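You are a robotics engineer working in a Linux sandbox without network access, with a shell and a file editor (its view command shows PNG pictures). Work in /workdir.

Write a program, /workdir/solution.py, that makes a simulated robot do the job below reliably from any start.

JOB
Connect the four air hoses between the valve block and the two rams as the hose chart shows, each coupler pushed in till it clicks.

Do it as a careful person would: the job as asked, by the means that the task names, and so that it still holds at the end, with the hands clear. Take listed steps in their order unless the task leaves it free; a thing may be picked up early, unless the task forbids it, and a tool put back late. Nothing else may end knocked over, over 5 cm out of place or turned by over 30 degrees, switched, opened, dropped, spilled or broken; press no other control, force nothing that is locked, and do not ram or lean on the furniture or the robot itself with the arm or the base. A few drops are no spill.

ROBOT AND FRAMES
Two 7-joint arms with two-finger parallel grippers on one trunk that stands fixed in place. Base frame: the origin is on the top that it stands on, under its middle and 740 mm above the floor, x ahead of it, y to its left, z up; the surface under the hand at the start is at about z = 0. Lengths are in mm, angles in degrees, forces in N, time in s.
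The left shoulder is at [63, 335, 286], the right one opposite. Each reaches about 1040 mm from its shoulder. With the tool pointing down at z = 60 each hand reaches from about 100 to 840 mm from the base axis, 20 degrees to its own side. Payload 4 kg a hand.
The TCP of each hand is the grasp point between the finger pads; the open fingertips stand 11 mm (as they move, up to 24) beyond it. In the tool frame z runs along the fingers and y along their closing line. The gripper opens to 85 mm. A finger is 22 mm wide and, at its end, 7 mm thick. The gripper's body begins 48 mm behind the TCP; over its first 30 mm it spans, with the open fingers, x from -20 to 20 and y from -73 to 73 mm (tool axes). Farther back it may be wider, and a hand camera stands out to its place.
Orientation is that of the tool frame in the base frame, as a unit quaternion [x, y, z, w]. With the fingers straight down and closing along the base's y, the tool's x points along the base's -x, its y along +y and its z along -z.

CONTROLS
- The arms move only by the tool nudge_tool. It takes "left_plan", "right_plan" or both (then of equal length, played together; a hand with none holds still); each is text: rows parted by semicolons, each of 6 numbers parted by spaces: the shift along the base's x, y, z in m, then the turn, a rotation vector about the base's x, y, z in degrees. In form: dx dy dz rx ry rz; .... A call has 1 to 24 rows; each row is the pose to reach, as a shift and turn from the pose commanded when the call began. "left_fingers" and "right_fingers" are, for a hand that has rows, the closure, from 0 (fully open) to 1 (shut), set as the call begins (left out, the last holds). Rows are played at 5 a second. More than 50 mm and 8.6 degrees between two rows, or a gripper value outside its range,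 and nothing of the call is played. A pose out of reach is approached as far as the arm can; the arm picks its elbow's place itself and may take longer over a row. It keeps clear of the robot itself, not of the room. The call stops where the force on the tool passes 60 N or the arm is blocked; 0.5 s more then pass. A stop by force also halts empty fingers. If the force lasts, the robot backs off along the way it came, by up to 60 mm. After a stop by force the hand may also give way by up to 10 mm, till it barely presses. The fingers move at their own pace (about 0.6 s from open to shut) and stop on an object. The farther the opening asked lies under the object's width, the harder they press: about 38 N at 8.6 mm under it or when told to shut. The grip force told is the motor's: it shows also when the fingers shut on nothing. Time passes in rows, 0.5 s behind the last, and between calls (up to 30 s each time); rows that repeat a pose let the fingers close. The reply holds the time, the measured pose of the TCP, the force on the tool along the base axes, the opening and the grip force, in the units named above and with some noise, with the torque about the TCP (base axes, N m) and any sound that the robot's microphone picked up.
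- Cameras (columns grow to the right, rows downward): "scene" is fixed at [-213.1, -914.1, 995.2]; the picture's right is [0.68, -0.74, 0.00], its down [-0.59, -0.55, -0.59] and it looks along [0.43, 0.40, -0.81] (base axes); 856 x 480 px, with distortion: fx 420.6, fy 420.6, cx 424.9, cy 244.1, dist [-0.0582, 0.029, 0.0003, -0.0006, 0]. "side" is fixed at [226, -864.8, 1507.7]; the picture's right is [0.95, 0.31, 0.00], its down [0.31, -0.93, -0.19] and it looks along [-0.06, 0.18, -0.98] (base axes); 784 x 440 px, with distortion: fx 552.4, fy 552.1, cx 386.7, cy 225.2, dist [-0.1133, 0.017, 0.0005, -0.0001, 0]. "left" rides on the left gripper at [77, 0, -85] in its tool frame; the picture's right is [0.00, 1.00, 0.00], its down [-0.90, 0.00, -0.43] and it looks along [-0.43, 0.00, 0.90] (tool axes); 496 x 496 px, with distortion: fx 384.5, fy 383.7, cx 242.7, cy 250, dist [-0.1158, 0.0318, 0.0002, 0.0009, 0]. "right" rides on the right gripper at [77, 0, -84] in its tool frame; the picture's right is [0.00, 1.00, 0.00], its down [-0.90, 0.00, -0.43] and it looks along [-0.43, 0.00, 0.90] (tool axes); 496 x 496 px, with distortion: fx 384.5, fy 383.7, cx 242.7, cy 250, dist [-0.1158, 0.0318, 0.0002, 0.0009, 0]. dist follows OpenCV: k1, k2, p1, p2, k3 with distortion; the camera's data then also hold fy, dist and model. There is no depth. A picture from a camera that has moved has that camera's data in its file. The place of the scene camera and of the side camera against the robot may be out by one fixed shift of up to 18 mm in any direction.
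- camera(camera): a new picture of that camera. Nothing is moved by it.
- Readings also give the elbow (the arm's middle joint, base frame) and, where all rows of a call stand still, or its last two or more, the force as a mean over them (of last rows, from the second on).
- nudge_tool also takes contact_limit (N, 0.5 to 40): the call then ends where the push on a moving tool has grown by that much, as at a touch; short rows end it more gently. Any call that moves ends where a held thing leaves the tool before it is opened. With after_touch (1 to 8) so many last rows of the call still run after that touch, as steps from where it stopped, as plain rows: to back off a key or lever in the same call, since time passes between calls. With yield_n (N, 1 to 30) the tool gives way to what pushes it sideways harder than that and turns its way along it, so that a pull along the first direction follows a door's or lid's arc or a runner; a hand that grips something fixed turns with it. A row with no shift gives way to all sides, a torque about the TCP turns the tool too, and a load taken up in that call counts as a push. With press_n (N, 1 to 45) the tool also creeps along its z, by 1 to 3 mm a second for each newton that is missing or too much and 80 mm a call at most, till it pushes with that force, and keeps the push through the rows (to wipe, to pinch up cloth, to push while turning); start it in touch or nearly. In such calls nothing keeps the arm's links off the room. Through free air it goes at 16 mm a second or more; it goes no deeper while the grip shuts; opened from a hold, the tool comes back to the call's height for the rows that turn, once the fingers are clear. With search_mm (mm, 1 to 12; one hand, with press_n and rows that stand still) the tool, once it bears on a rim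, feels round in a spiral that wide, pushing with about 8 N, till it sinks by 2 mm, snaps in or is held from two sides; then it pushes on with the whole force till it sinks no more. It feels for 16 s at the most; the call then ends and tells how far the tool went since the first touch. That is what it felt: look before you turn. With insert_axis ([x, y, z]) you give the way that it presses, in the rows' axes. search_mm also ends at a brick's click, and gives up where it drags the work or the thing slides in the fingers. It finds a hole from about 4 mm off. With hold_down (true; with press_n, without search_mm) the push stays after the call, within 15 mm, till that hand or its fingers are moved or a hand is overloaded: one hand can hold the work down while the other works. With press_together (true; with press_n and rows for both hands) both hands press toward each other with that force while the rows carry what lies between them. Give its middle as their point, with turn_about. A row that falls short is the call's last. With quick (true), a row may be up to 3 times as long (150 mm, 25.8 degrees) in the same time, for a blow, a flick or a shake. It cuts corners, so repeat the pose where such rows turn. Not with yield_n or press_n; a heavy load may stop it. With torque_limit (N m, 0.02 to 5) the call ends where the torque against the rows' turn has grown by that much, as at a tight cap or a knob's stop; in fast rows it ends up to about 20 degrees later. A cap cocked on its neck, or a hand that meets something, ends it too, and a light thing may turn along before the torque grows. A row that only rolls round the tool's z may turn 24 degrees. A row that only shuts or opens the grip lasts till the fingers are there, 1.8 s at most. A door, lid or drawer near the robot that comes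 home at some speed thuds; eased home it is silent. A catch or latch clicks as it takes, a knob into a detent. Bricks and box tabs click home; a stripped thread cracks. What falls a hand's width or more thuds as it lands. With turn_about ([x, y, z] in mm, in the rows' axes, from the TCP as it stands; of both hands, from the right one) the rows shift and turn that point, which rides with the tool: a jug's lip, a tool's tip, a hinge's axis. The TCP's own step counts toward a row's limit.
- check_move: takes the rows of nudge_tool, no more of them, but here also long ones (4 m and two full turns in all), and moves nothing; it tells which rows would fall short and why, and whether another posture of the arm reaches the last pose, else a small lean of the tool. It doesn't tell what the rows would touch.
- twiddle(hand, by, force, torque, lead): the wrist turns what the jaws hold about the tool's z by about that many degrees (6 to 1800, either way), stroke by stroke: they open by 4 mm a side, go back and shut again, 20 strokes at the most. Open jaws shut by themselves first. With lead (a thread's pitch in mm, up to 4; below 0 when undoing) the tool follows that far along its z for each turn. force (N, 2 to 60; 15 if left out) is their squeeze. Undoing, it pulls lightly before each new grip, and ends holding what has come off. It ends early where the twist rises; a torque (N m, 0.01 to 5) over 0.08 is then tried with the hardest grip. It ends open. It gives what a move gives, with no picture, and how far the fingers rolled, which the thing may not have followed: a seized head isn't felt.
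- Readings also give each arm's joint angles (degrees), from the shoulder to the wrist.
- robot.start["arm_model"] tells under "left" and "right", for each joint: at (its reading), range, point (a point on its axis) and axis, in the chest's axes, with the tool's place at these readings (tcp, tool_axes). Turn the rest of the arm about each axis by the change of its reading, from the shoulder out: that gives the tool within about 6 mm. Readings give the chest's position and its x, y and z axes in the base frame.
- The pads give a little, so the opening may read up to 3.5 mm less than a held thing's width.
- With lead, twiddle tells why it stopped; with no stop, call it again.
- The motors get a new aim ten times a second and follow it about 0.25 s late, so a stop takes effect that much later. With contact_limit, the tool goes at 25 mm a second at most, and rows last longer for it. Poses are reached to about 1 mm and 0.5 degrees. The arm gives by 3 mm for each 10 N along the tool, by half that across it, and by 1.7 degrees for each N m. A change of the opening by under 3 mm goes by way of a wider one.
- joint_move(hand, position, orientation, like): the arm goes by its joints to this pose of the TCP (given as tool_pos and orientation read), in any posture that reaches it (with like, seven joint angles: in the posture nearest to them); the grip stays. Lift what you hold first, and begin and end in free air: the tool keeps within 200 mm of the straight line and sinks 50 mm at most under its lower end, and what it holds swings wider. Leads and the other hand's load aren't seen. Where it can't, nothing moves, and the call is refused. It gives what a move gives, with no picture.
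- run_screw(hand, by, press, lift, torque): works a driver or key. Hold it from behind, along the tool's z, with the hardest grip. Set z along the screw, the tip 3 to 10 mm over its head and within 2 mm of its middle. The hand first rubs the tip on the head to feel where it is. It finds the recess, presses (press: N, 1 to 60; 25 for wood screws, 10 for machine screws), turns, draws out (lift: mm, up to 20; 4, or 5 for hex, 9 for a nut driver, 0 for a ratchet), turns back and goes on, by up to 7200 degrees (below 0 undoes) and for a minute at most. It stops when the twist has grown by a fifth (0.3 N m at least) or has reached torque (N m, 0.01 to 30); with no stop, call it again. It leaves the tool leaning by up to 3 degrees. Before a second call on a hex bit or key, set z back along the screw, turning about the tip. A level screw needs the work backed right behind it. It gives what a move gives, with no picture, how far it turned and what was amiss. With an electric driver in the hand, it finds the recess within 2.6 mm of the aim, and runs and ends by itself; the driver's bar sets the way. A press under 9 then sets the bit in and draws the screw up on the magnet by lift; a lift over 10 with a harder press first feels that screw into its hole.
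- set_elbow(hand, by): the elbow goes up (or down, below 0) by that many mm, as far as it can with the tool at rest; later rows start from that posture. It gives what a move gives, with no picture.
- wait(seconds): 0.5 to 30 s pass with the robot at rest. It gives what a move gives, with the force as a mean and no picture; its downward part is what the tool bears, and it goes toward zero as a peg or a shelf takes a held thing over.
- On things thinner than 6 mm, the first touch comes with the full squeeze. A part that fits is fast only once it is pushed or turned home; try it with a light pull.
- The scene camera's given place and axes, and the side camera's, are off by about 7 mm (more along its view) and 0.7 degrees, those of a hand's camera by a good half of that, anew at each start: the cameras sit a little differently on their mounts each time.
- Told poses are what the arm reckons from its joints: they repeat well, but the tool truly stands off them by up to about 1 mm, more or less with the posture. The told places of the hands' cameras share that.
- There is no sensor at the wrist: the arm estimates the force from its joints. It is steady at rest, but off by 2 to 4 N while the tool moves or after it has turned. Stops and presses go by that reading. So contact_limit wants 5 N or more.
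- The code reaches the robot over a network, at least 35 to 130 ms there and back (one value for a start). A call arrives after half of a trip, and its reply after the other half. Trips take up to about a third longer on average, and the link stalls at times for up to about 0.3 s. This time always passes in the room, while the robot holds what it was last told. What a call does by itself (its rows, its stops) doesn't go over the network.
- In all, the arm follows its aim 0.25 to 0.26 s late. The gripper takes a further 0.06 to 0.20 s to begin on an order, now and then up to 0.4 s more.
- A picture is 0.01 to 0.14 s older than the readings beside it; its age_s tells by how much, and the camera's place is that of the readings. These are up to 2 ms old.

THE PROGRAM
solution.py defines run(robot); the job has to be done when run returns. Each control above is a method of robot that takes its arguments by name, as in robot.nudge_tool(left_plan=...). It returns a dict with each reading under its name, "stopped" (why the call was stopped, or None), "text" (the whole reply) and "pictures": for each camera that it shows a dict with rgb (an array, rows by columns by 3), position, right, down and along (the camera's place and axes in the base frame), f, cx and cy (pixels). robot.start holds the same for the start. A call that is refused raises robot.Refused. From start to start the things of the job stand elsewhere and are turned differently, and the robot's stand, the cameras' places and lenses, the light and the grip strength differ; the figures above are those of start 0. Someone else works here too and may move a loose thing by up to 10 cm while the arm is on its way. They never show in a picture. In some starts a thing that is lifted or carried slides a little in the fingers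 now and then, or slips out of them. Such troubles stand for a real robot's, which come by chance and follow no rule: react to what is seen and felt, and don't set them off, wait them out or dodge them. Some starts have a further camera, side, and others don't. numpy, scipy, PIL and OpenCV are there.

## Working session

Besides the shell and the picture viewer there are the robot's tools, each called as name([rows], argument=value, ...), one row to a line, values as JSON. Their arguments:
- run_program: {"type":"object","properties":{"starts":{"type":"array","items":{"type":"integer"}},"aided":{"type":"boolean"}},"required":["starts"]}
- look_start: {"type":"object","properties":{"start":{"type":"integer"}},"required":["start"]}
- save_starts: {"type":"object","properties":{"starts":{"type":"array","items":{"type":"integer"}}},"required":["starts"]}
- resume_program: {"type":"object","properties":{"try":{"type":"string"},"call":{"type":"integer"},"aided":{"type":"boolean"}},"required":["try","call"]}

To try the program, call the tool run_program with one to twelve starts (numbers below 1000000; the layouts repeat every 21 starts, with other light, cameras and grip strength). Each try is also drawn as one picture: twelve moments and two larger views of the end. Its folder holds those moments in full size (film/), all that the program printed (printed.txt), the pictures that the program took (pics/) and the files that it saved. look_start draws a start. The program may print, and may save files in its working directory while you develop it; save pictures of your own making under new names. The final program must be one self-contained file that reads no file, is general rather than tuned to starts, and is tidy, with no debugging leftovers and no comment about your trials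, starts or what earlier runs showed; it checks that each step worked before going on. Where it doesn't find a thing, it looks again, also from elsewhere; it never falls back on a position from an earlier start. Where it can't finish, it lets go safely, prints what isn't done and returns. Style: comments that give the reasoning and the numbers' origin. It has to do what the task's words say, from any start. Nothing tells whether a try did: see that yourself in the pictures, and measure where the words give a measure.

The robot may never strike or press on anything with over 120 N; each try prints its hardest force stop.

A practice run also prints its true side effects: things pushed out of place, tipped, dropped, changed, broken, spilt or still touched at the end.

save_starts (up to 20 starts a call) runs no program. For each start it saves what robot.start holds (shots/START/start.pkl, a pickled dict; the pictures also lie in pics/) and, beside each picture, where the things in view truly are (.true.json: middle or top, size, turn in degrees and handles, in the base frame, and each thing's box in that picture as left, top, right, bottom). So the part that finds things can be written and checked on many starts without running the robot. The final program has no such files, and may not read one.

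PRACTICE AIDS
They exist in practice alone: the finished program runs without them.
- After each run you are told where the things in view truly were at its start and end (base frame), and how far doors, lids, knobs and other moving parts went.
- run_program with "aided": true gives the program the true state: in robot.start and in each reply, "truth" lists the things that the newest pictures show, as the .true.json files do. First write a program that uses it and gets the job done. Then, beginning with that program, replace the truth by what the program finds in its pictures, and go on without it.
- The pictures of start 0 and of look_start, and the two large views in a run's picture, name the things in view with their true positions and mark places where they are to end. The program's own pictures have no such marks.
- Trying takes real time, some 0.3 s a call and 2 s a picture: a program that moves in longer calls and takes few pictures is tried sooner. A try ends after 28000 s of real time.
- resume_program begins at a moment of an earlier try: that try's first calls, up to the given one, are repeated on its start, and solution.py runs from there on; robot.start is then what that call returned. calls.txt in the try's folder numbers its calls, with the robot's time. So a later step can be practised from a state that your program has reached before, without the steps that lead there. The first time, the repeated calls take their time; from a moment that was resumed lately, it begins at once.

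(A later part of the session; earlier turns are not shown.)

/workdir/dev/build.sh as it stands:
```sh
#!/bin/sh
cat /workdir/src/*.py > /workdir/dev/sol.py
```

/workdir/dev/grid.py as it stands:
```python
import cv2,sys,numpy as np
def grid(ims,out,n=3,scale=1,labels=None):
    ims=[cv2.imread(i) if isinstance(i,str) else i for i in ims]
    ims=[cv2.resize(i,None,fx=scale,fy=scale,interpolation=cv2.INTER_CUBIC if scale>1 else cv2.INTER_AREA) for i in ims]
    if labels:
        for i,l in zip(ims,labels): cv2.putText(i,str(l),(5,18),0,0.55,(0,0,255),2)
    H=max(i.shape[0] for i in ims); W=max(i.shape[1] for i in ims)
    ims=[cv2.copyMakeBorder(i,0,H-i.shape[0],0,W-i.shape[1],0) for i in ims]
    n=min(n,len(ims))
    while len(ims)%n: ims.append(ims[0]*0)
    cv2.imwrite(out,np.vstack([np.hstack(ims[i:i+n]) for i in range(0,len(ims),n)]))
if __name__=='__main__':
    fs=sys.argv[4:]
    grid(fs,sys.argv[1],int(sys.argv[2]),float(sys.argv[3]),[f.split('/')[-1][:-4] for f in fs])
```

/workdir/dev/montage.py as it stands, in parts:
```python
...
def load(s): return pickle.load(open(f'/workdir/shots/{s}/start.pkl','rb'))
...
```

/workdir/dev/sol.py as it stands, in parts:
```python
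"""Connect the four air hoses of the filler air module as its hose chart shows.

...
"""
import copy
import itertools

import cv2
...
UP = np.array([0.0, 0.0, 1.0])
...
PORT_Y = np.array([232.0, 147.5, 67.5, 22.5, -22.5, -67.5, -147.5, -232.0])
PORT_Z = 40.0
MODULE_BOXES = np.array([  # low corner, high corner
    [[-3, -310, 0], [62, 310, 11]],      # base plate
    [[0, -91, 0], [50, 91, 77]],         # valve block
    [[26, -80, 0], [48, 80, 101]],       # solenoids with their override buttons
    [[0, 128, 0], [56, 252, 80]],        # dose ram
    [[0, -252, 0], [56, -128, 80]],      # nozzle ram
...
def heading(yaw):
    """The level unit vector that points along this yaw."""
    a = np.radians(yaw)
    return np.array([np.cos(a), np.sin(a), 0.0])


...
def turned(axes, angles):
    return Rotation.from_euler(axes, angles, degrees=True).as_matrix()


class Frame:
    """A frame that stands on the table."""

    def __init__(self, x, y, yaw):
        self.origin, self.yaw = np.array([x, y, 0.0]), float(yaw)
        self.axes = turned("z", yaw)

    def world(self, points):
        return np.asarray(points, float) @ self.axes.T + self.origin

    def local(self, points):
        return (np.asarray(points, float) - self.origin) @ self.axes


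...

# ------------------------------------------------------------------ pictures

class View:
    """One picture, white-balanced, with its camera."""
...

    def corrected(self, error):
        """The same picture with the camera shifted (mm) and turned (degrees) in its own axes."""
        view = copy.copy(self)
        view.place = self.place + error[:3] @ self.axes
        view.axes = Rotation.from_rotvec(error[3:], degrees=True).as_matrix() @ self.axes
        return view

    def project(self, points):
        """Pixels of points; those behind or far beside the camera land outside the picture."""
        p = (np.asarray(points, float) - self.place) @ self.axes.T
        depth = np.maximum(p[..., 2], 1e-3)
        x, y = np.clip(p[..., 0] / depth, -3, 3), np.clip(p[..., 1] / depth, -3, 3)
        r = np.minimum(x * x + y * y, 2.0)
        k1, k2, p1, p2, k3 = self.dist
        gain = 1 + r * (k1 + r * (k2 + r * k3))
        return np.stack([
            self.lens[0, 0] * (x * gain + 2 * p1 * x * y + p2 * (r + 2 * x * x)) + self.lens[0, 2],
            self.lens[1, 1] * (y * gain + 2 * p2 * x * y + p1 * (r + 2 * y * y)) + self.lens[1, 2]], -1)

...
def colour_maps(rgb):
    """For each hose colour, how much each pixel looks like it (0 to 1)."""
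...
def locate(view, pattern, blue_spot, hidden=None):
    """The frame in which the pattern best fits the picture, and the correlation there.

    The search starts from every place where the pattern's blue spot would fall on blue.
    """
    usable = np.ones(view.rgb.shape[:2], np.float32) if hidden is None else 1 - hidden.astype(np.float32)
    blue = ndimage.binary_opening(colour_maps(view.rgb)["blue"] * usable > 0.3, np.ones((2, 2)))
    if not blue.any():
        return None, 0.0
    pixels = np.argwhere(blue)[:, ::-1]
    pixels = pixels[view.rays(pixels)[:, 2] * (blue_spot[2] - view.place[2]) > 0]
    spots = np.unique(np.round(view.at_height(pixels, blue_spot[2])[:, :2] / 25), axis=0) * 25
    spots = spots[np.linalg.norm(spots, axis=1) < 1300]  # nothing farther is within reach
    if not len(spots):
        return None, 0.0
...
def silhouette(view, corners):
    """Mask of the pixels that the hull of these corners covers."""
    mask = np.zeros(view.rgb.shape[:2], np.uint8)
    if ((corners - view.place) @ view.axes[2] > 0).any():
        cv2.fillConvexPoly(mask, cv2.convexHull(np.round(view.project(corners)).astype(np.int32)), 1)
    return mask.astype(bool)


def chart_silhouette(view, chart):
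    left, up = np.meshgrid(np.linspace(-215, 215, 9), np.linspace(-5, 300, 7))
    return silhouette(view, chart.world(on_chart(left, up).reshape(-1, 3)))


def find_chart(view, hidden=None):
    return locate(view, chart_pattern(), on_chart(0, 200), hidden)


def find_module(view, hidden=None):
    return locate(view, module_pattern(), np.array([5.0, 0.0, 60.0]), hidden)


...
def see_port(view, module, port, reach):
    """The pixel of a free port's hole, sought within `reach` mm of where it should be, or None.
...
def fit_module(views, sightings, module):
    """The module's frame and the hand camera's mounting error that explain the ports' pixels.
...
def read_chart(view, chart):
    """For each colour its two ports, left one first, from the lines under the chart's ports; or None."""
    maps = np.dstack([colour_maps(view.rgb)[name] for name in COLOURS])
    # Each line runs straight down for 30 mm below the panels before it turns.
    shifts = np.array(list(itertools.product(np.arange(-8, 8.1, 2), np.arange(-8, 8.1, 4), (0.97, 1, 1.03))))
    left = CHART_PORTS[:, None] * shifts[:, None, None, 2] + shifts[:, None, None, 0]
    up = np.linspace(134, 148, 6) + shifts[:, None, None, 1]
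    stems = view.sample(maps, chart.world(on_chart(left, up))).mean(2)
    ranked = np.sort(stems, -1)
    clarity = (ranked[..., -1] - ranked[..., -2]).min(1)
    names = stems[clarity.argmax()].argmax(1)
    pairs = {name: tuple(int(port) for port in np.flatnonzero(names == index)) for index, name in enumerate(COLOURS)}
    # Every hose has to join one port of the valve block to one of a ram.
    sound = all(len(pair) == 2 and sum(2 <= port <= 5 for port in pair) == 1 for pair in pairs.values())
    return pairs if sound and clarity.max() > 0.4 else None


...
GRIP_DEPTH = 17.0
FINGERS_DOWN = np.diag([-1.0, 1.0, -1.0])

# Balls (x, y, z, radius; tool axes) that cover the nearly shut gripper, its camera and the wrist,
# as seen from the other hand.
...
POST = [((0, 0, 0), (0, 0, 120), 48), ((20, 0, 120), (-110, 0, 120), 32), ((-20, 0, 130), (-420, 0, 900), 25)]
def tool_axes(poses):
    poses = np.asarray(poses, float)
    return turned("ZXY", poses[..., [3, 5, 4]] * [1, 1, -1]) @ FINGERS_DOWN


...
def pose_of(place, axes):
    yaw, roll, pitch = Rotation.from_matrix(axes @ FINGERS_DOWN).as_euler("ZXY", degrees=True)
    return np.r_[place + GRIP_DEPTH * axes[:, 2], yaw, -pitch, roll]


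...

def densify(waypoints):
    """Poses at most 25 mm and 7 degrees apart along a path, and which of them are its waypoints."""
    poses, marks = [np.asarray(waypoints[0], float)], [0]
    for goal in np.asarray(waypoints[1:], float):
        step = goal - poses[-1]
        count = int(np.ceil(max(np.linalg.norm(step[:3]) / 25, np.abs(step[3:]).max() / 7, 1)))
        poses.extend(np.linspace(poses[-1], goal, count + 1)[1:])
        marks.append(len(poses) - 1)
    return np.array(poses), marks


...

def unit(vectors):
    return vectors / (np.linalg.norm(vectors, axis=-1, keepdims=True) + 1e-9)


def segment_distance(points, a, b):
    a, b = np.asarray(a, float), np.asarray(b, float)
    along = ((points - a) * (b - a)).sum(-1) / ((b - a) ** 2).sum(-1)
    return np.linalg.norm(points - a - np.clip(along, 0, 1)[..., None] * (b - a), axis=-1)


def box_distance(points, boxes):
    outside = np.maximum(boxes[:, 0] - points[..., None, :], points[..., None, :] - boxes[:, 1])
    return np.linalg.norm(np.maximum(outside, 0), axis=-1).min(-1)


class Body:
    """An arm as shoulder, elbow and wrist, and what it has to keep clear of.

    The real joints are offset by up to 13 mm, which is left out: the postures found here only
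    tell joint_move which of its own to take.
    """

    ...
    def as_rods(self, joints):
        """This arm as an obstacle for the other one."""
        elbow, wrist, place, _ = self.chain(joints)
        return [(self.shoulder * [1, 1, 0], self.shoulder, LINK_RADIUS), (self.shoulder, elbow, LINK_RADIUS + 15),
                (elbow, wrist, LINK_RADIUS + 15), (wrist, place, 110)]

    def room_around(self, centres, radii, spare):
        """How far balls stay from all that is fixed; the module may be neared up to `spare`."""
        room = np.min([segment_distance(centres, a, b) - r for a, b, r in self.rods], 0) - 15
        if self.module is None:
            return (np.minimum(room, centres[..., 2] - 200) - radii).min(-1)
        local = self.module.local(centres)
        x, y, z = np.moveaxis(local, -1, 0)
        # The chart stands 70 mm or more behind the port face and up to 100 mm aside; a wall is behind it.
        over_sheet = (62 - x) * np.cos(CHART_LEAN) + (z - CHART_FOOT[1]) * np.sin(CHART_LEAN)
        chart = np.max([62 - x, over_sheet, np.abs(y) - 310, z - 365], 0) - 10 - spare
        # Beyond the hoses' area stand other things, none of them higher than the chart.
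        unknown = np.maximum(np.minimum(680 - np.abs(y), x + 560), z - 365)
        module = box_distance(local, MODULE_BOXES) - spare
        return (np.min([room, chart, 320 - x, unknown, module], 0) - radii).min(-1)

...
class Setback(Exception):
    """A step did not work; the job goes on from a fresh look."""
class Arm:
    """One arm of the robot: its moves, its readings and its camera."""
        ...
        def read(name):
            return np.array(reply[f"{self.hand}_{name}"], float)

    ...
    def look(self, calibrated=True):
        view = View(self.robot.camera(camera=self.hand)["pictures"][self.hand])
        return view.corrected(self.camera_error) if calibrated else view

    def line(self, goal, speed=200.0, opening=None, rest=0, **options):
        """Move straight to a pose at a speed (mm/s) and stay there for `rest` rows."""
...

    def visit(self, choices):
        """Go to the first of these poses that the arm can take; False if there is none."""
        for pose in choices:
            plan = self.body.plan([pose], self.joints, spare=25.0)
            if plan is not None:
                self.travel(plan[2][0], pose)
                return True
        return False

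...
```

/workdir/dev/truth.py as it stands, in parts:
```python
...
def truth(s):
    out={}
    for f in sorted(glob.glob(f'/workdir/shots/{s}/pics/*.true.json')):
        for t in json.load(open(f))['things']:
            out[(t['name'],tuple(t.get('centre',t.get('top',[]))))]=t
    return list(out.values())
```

View /workdir/view/a.png

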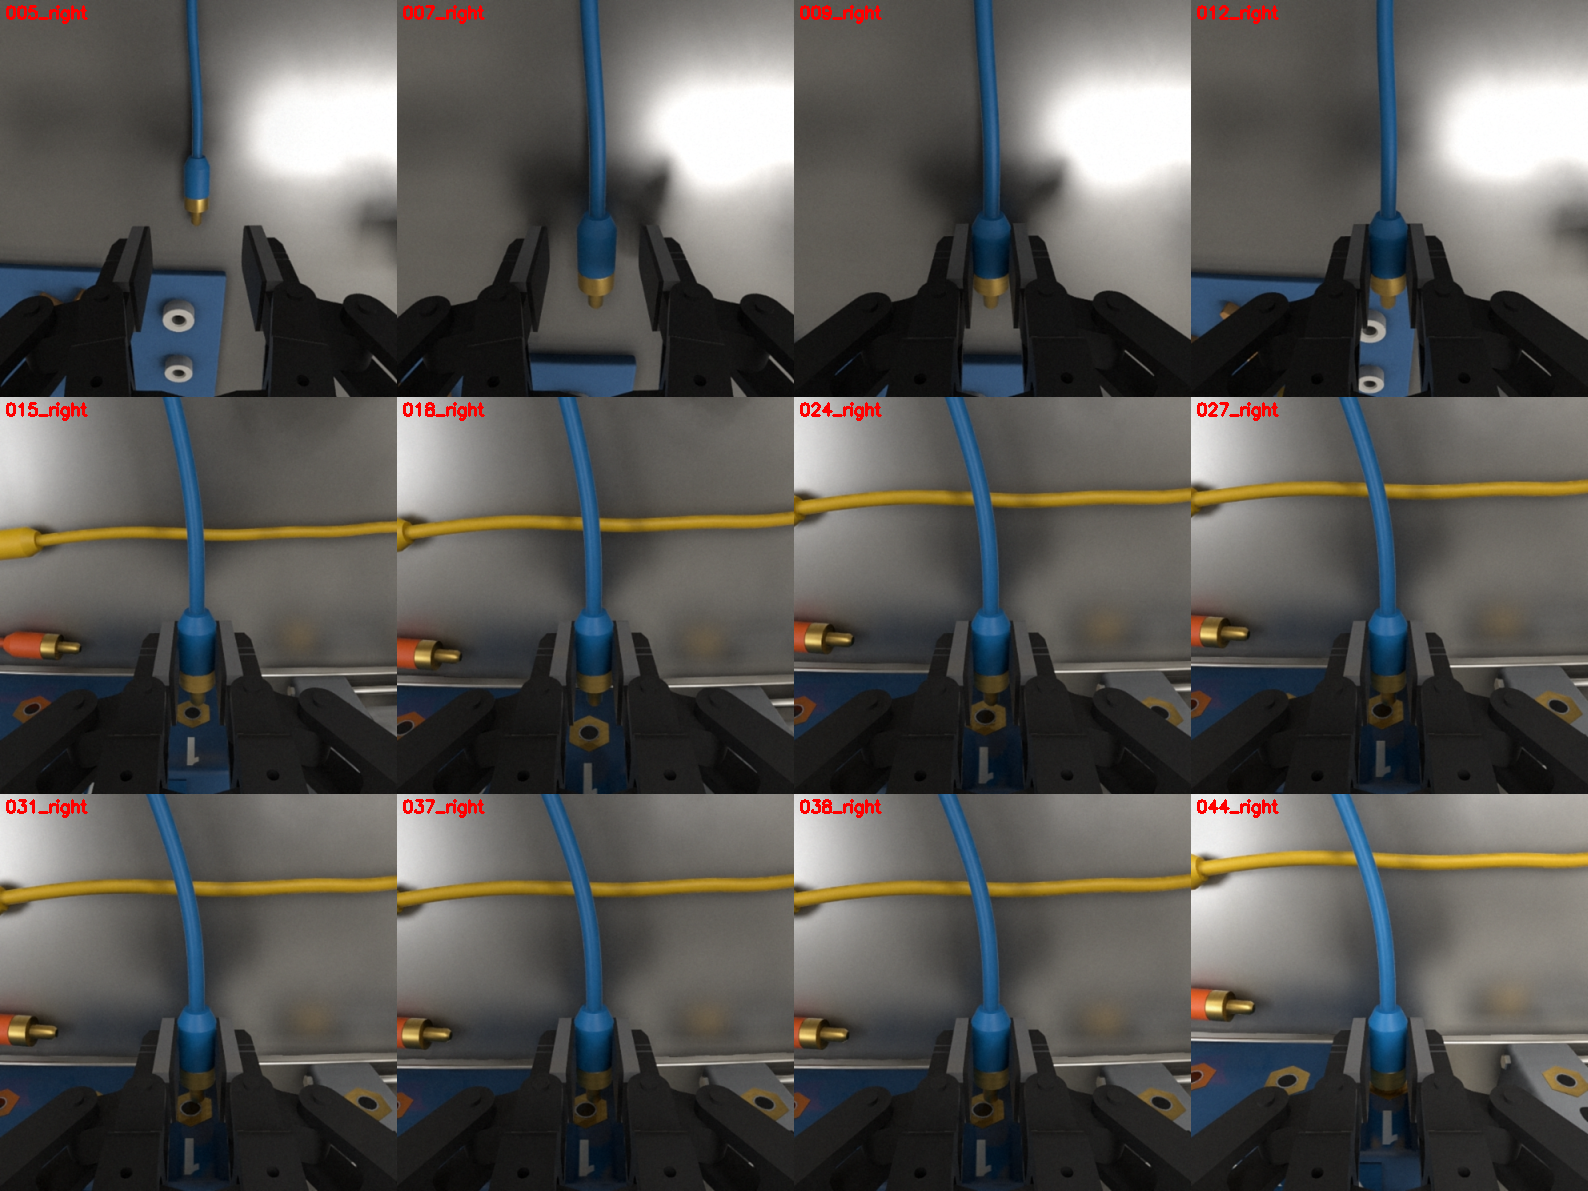

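View /workdir/view/b.png

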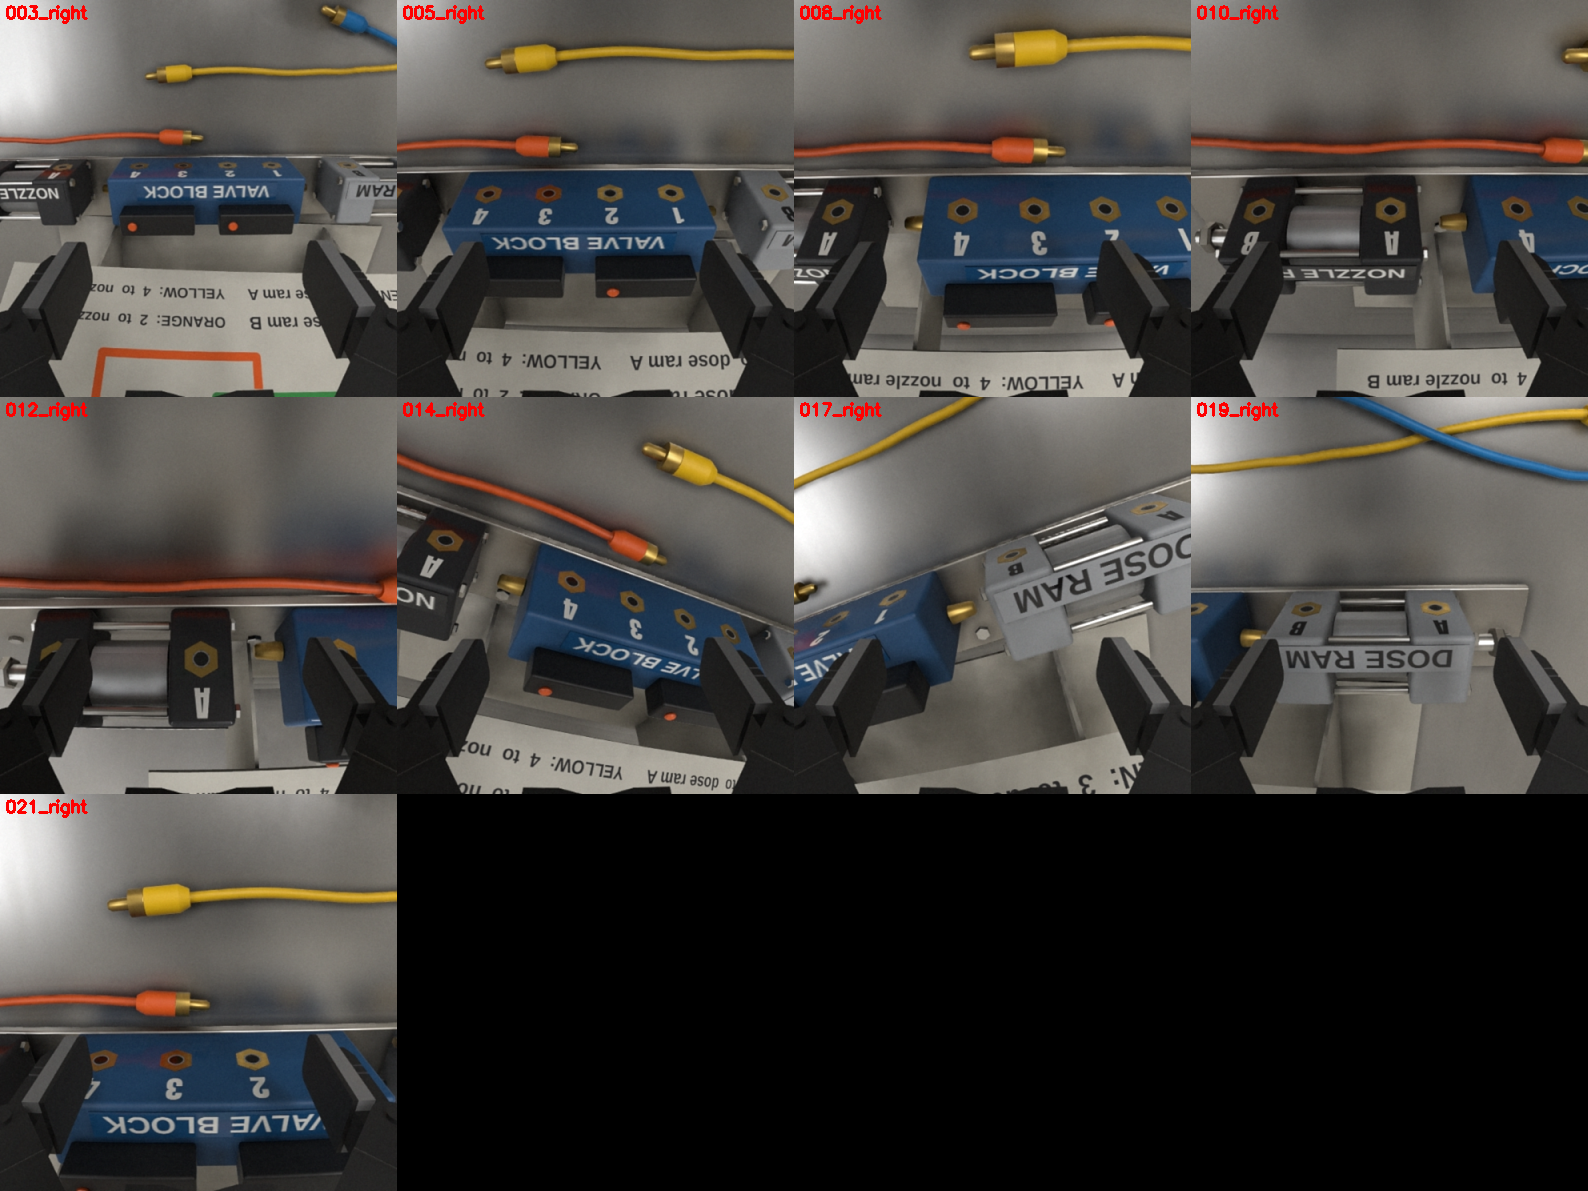

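```bash
cd /workdir; sh dev/build.sh; cat > dev/t6.py <<'EOF'
import sys,time,pickle; sys.path.insert(0,'/workdir/dev')
from sol import *; from montage import load; from truth import truth
from grid import grid
ims=[];fr={}
for s in range(21):
    d=load(s); best=[]
    for cam in ('scene','side'):
        if cam not in d['pictures']: continue
        v=View(d['pictures'][cam]); c,sc=find_chart(v); m,sm=find_module(v,chart_silhouette(v,c) if sc>0.75 else None)
        best.append((sm,m,v))
    ch=[t for t in truth(s) if t['name']=='hose chart']
    if ch: best=[b for b in best if np.linalg.norm(b[1].origin[:2]-ch[0]['centre'][:2])<300]
    sm,m,v=max(best,key=lambda b:b[0]); fr[s]=(*m.origin[:2],m.yaw)
    im=np.full((300,520,3),255,np.uint8)
    P=lambda p:(int(260-p[1]*0.4),int(70-p[0]*0.4))
    cv2.rectangle(im,P((0,310)),P((62,-310)),(0,0,0),1)
    for y in PORT_Y: cv2.circle(im,P((0,y)),2,(0,0,0),-1)
    for p in ((63,335,0),(63,-335,0),(0,0,0)): cv2.circle(im,P(m.local(p)),19,(128,128,128),-1)
    cv2.line(im,P(m.local((-40,-1010,0))),P(m.local((-40,1010,0))),(180,180,180),1); cv2.line(im,P(m.local((-40,-1010,0))),P(m.local((700,-1010,0))),(180,180,180),1)
    col={'blue':(200,80,0),'green':(0,160,0),'orange':(0,80,255),'yellow':(0,200,220)}
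    T=truth(s)
    for c in col:
        e=[m.local(t['centre']) for t in T if t['name']==c+' coupler']; h=[m.local(t['centre']) for t in T if t['name']==c+' air hose']
        for p in e:
            cv2.circle(im,P(p),4,col[c],-1)
            if h: cv2.line(im,P(p),P(h[0]),col[c],2)
    for t in T:
        if 'coupler' not in t['name'] and 'air hose' not in t['name']:
            cv2.circle(im,P(m.local(t.get('centre',t.get('top')))),3,(200,0,200),-1)
    cv2.putText(im,f'{s} {sm:.2f}',(5,15),0,0.5,(0,0,0),1); cv2.rectangle(im,(0,0),(519,299),(0,0,0),1)
    ims.append(im)
pickle.dump(fr,open('/workdir/dev/frames.pkl','wb'))
grid(ims,'/workdir/view/a.png',4,0.9)
EOF
python3 dev/t6.py
```

```text
(no output)
```

View /workdir/view/a.png

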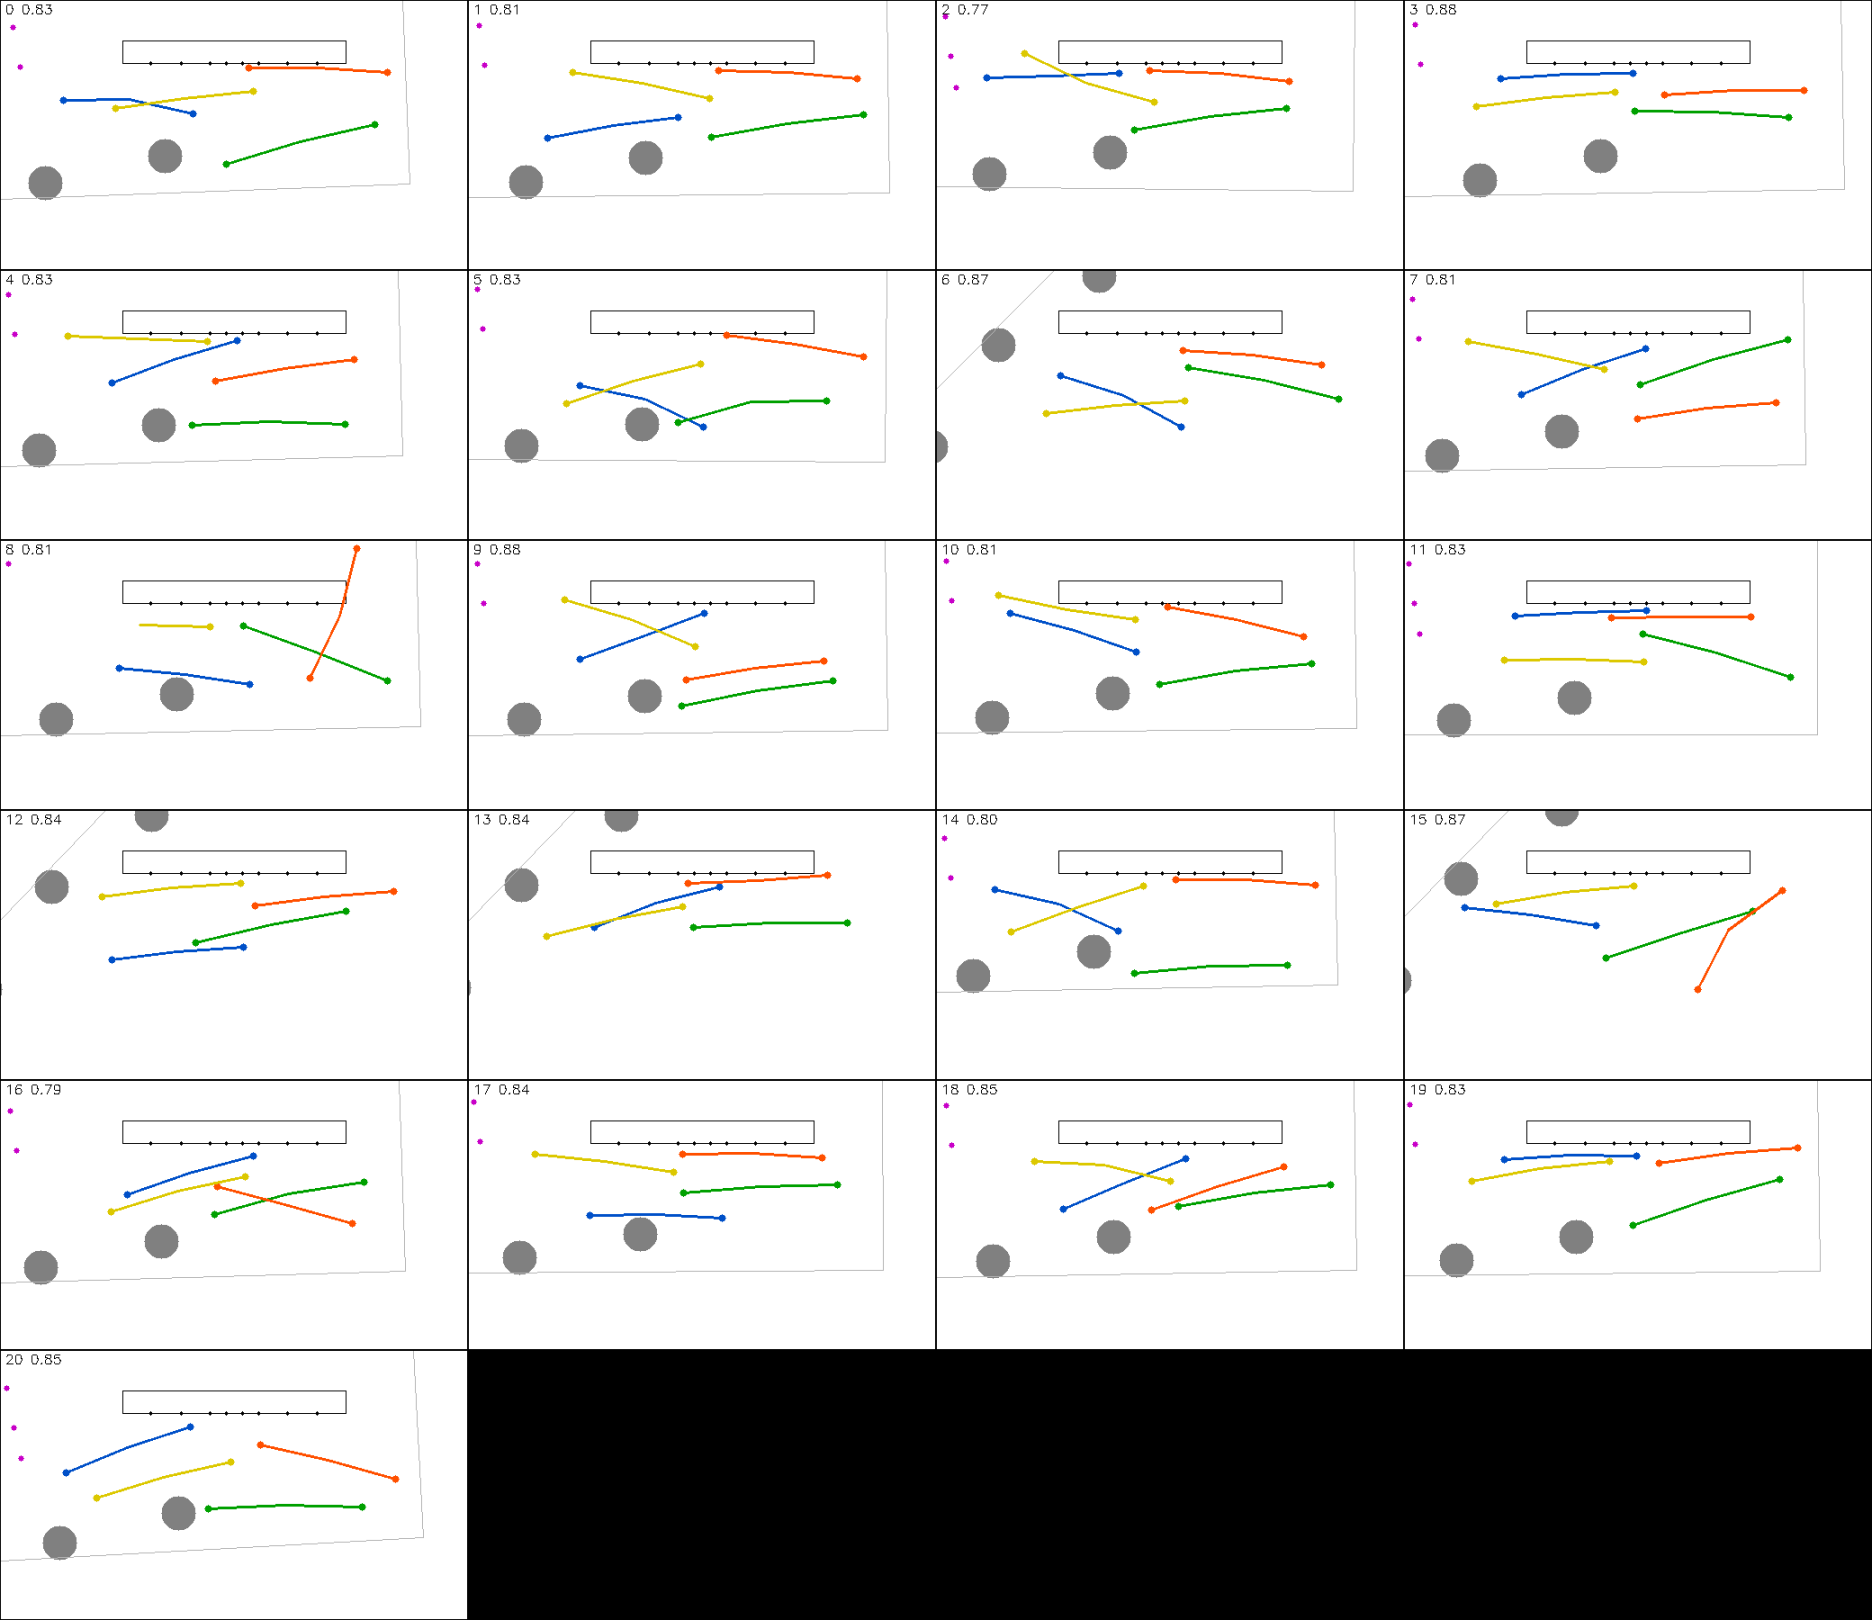

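```bash
cd /workdir; python3 - <<'EOF'
import re
p='src/10_view.py'; s=open(p).read()
s=s.replace('''    def corrected(self, error):''','''    @functools.cached_property
    def maps(self):
        return colour_maps(self.rgb)

    def corrected(self, error):''')
s=s.replace('''    def project(self, points):''','''    def seen_from(self, pose):
        """The same picture with the camera given in the frame of a pose."""
        view = copy.copy(self)
        view.place, view.axes = (self.place - pose[:3]) @ axes_of(pose), self.axes @ axes_of(pose)
        return view

    def project(self, points):''')
open(p,'w').write(s)
p='src/00_head.py'; s=open(p).read()
s=s.replace("import copy\n","import copy\nimport functools\n")
s=s.replace('''class Frame:''','''def unit(vectors):
    return vectors / (np.linalg.norm(vectors, axis=-1, keepdims=True) + 1e-9)


def axes_of(poses):
    """Forward, left and up of poses (x, y, z, yaw, pitch, roll); pitch > 0 lifts the nose."""
    return turned("ZXY", np.asarray(poses, float)[..., [3, 5, 4]] * [1, 1, -1])


def pose_from(place, axes):
    yaw, roll, pitch = Rotation.from_matrix(axes).as_euler("ZXY", degrees=True)
    return np.r_[place, yaw, -pitch, roll]


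def around(poses, points):
    """Points given in the frame of each pose, as points in space."""
    poses = np.asarray(poses, float)
    return poses[..., None, :3] + np.asarray(points, float) @ np.swapaxes(axes_of(poses), -1, -2)


class Frame:''')
open(p,'w').write(s)
p='src/40_kin.py'; s=open(p).read()
s=s.replace('''    poses = np.asarray(poses, float)
    return turned("ZXY", poses[..., [3, 5, 4]] * [1, 1, -1]) @ FINGERS_DOWN
''','''    return axes_of(poses) @ FINGERS_DOWN
''')
s=s.replace('''    yaw, roll, pitch = Rotation.from_matrix(axes @ FINGERS_DOWN).as_euler("ZXY", degrees=True)
    return np.r_[place + GRIP_DEPTH * axes[:, 2], yaw, -pitch, roll]
''','''    return pose_from(place + GRIP_DEPTH * axes[:, 2], axes @ FINGERS_DOWN)
''')
s=s.replace('''def unit(vectors):
    return vectors / (np.linalg.norm(vectors, axis=-1, keepdims=True) + 1e-9)


''','')
s=s.replace('''def densify(''','''def view_pose(target, distance, yaw, tilt, roll=0.0):
    """The pose whose camera sees a target from a distance, looking `tilt` ahead of straight down."""
    sight = 16.0  # degrees off the fingers' direction: the middle of what the fingers leave free
    axes = tool_axes([0, 0, 0, yaw, tilt - sight, roll])
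    camera = target - distance * axes @ [-np.sin(np.radians(sight)), 0, np.cos(np.radians(sight))]
    return pose_of(camera - axes @ CAMERA_PLACE, axes)


def densify(''')
s=s.replace('''FINGERS_DOWN = np.diag([-1.0, 1.0, -1.0])
''','''FINGERS_DOWN = np.diag([-1.0, 1.0, -1.0])
CAMERA_PLACE = np.array([77.0, 0.0, -85.0])  # tool axes
''')
s=s.replace("return (np.minimum(room, centres[..., 2] - 200) - radii).min(-1)","return (np.minimum(room, centres[..., 2] - 375) - radii).min(-1)")
open(p,'w').write(s)
p='src/20_find.py'; s=open(p).read()
s=s.replace('colour_maps(view.rgb)["blue"]','view.maps["blue"]')
s=s.replace('''def find_chart(''','''def module_silhouette(view, module):
    return np.any([silhouette(view, module.world(list(itertools.product(*box.T)))) for box in MODULE_BOXES[1:]], 0)


def open_fingers(view):
    """Mask of the pixels that the open fingers cover in a hand camera's picture."""
    rows, columns = np.indices(view.rgb.shape[:2])
    return (rows > 285) & (np.abs(columns - view.lens[0, 2]) > 118) | (rows > 478)


def find_chart(''')
open(p,'w').write(s)
p='src/30_ports.py'; s=open(p).read()
s=s.replace('colour_maps(view.rgb)[name]','view.maps[name]')
open(p,'w').write(s)
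p='src/50_arm.py'; s=open(p).read()
s=s.replace('''    def visit(self, choices):
        """Go to the first of these poses that the arm can take; False if there is none."""
        for pose in choices:
            plan = self.body.plan([pose], self.joints, spare=25.0)
''','''    def visit(self, choices, like=None):
        """Go to the first of these poses that the arm can take; False if there is none."""
        for pose in choices:
            plan = self.body.plan([pose], self.joints if like is None else like, spare=25.0)
''')
open(p,'w').write(s)
EOF
cat > src/70_job.py <<'EOF'
# ------------------------------------------------------------------ the job

SAFE_HEIGHT = 420.0  # the chart, the tallest thing on the table, ends at 365


class Job:
    def __init__(self, robot):
        self.robot = robot
        self.arms = {hand: Arm(robot, hand) for hand in ("left", "right")}
        self.arm = self.module = self.chart = self.pairs = None
        self.plugged = set()

    # -------------------------------------------------------------- getting to know the place

    def module_guesses(self, pictures):
        """Where the fixed cameras see the module, the likeliest first."""
        guesses = []
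        for name in ("scene", "side"):
            if name in pictures:
                view = View(pictures[name])
                chart, score = find_chart(view)
                guesses.append(find_module(view, chart_silhouette(view, chart) if score > 0.75 else None))
        return [module for module, score in sorted(guesses, key=lambda guess: -guess[1]) if score > 0.5]

    def take_arm(self, place):
        """Choose the arm that is nearer to a place, and fold the other one away on its own side."""
        self.arm, idle = sorted(self.arms.values(), key=lambda arm: np.linalg.norm(arm.body.shoulder - place))
        idle.body.rods = POST + self.arm.body.as_rods(self.arm.joints)
        outward = np.sign(idle.body.shoulder[1])
        spots = [idle.body.shoulder * [1, 1, 0] + 290 * heading(outward * turn) + (SAFE_HEIGHT + 30) * UP
                 for turn in (20, 40)]
        if not idle.visit([np.r_[spot, idle.pose[3] + turn, 0, 0] for spot in spots for turn in (0, 60, -60)]):
            raise Setback("the idle arm could not be parked")
        self.arm.body.rods = POST + idle.body.as_rods(idle.joints)

    def overview(self, guess):
        """A hand picture of the module and of the lines on the chart behind it."""
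        target = guess.world([70, 0, 130])
        if not self.arm.visit([view_pose(target, distance, guess.yaw + turn, tilt) for turn in (0, 25, -25)
                               for distance in (520, 470) for tilt in (22, 12, 32)]):
            raise Setback("the module cannot be looked at")
        return self.arm.look()

    def find_the_module(self):
        for arm in self.arms.values():
            arm.line(np.r_[arm.pose[:2], max(arm.pose[2], SAFE_HEIGHT), arm.pose[3:]], opening=85)
        for guess in self.module_guesses(self.robot.start["pictures"]):
            self.take_arm(guess.origin)
            view = self.overview(guess)
            self.chart, chart_score = find_chart(view, open_fingers(view))
            self.module, score = find_module(view, open_fingers(view) | chart_silhouette(view, self.chart))
            print("guess", guess.origin, guess.yaw, "module", self.module.origin, self.module.yaw, score, "chart", self.chart.origin, self.chart.yaw, chart_score)
            if score > 0.6:
                self.pairs = read_chart(view, self.chart)
                print(self.pairs)
                self.arm.body.module = self.module
                return
        raise Setback("the module was not found")

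    def measure_ports(self):
        """Sight the ports from several sides; that gives the module's place and the camera's error."""
        views, reach = [], 14
        for left, turn, tilt in ((0, 0, 40), (-190, 30, 35), (-60, -35, 30), (60, 35, 45), (190, -30, 35)):
            target = self.module.world([0, left, PORT_Z])
            if self.arm.visit([view_pose(target, distance, self.module.yaw + turn + more, tilt - less, roll)
                               for roll in (0, 20, -20) for less in (0, 10) for more in (0, 15, -15)
                               for distance in (230, 280)]):
                views.append(self.arm.look(calibrated=False))
        for reach in (16, 5):
            sightings = [(index, port, see_port(view.corrected(self.arm.camera_error), self.module, port, reach))
                         for index, view in enumerate(views) for port in range(8)]
            sightings = [sighting for sighting in sightings if sighting[2] is not None]
            self.module, self.arm.camera_error, misses = fit_module(views, sightings, self.module)
            print(self.module.origin, self.module.yaw, self.arm.camera_error, [(i, k, round(float(m), 1)) for (i, k, _), m in zip(sightings, misses)])
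        self.arm.body.module = self.module

    def survey_views(self):
        views = []
        for left in (330, 0, -330):
            target = self.module.world([-150, left, 0])
            if self.arm.visit([view_pose(target, distance, self.module.yaw + turn, tilt, roll)
                               for turn in (0, 30, -30) for distance in (520, 450) for roll in (0, 15, -15) for tilt in (0, 12, -10)]):
                views.append(self.arm.look())
        return views


def run(robot):
    job = Job(robot)
    job.find_the_module()
    job.measure_ports()
    job.survey_views()
EOF
sh dev/build.sh
cat > dev/spy.py <<'EOF'
"""Development wrapper: logs each call and keeps every picture with the truth beside it."""
import time, pickle, numpy as np
np.set_printoptions(precision=1, suppress=True, linewidth=220)
class Spy:
    def __init__(s, robot, quiet=False):
        s.r = robot; s.start = robot.start; s.Refused = robot.Refused; s.n = 0; s.t0 = time.time(); s.truth = robot.start.get('truth'); s.quiet = quiet
    def __getattr__(s, name):
        f = getattr(s.r, name)
        def call(**k):
            t = time.time(); s.n += 1
            try: r = f(**k)
            except s.Refused as e:
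                print(f'  #{s.n} {name} REFUSED {e} {k}'); raise
            if name == 'camera':
                s.truth = r.get('truth')
                if s.truth is not None: pickle.dump(s.truth, open(f'truth_{s.n:03d}.pkl', 'wb'))
                print(f'  #{s.n} camera {k["camera"]} {time.time()-t:.1f}s')
            elif not s.quiet and 'time' in r:
                h = k.get('hand') or ('left' if 'left_plan' in k else 'right')
                more = [l for l in r['text'].split('\n') if not l.startswith(('left_', 'right_', 'chest', 'time', 'right joints', 'left joints'))]
                off = np.abs(np.array(k['like']) - r[h + '_joint angles']).max() if 'like' in k else 0
                print(f"  #{s.n} {name[:5]} {h[0]} t={r['time']:.0f} real={time.time()-t:.1f}/{time.time()-s.t0:.0f} p={np.array(r[h+'_tool_pos'])} F={np.array(r[h+'_contact_force'])} w={r[h+'_width']} q={np.round(r[h+'_joint angles']).astype(int)} dq={off:.0f} {r['stopped'] or ''} {' | '.join(more)}")
            return r
        return call
EOF
cat > solution.py <<'EOF'
import sys; sys.path.insert(0,'/workdir/dev')
import sol
from spy import Spy
def run(robot):
    sol.run(Spy(robot))
EOF
```

```text
(no output)
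```

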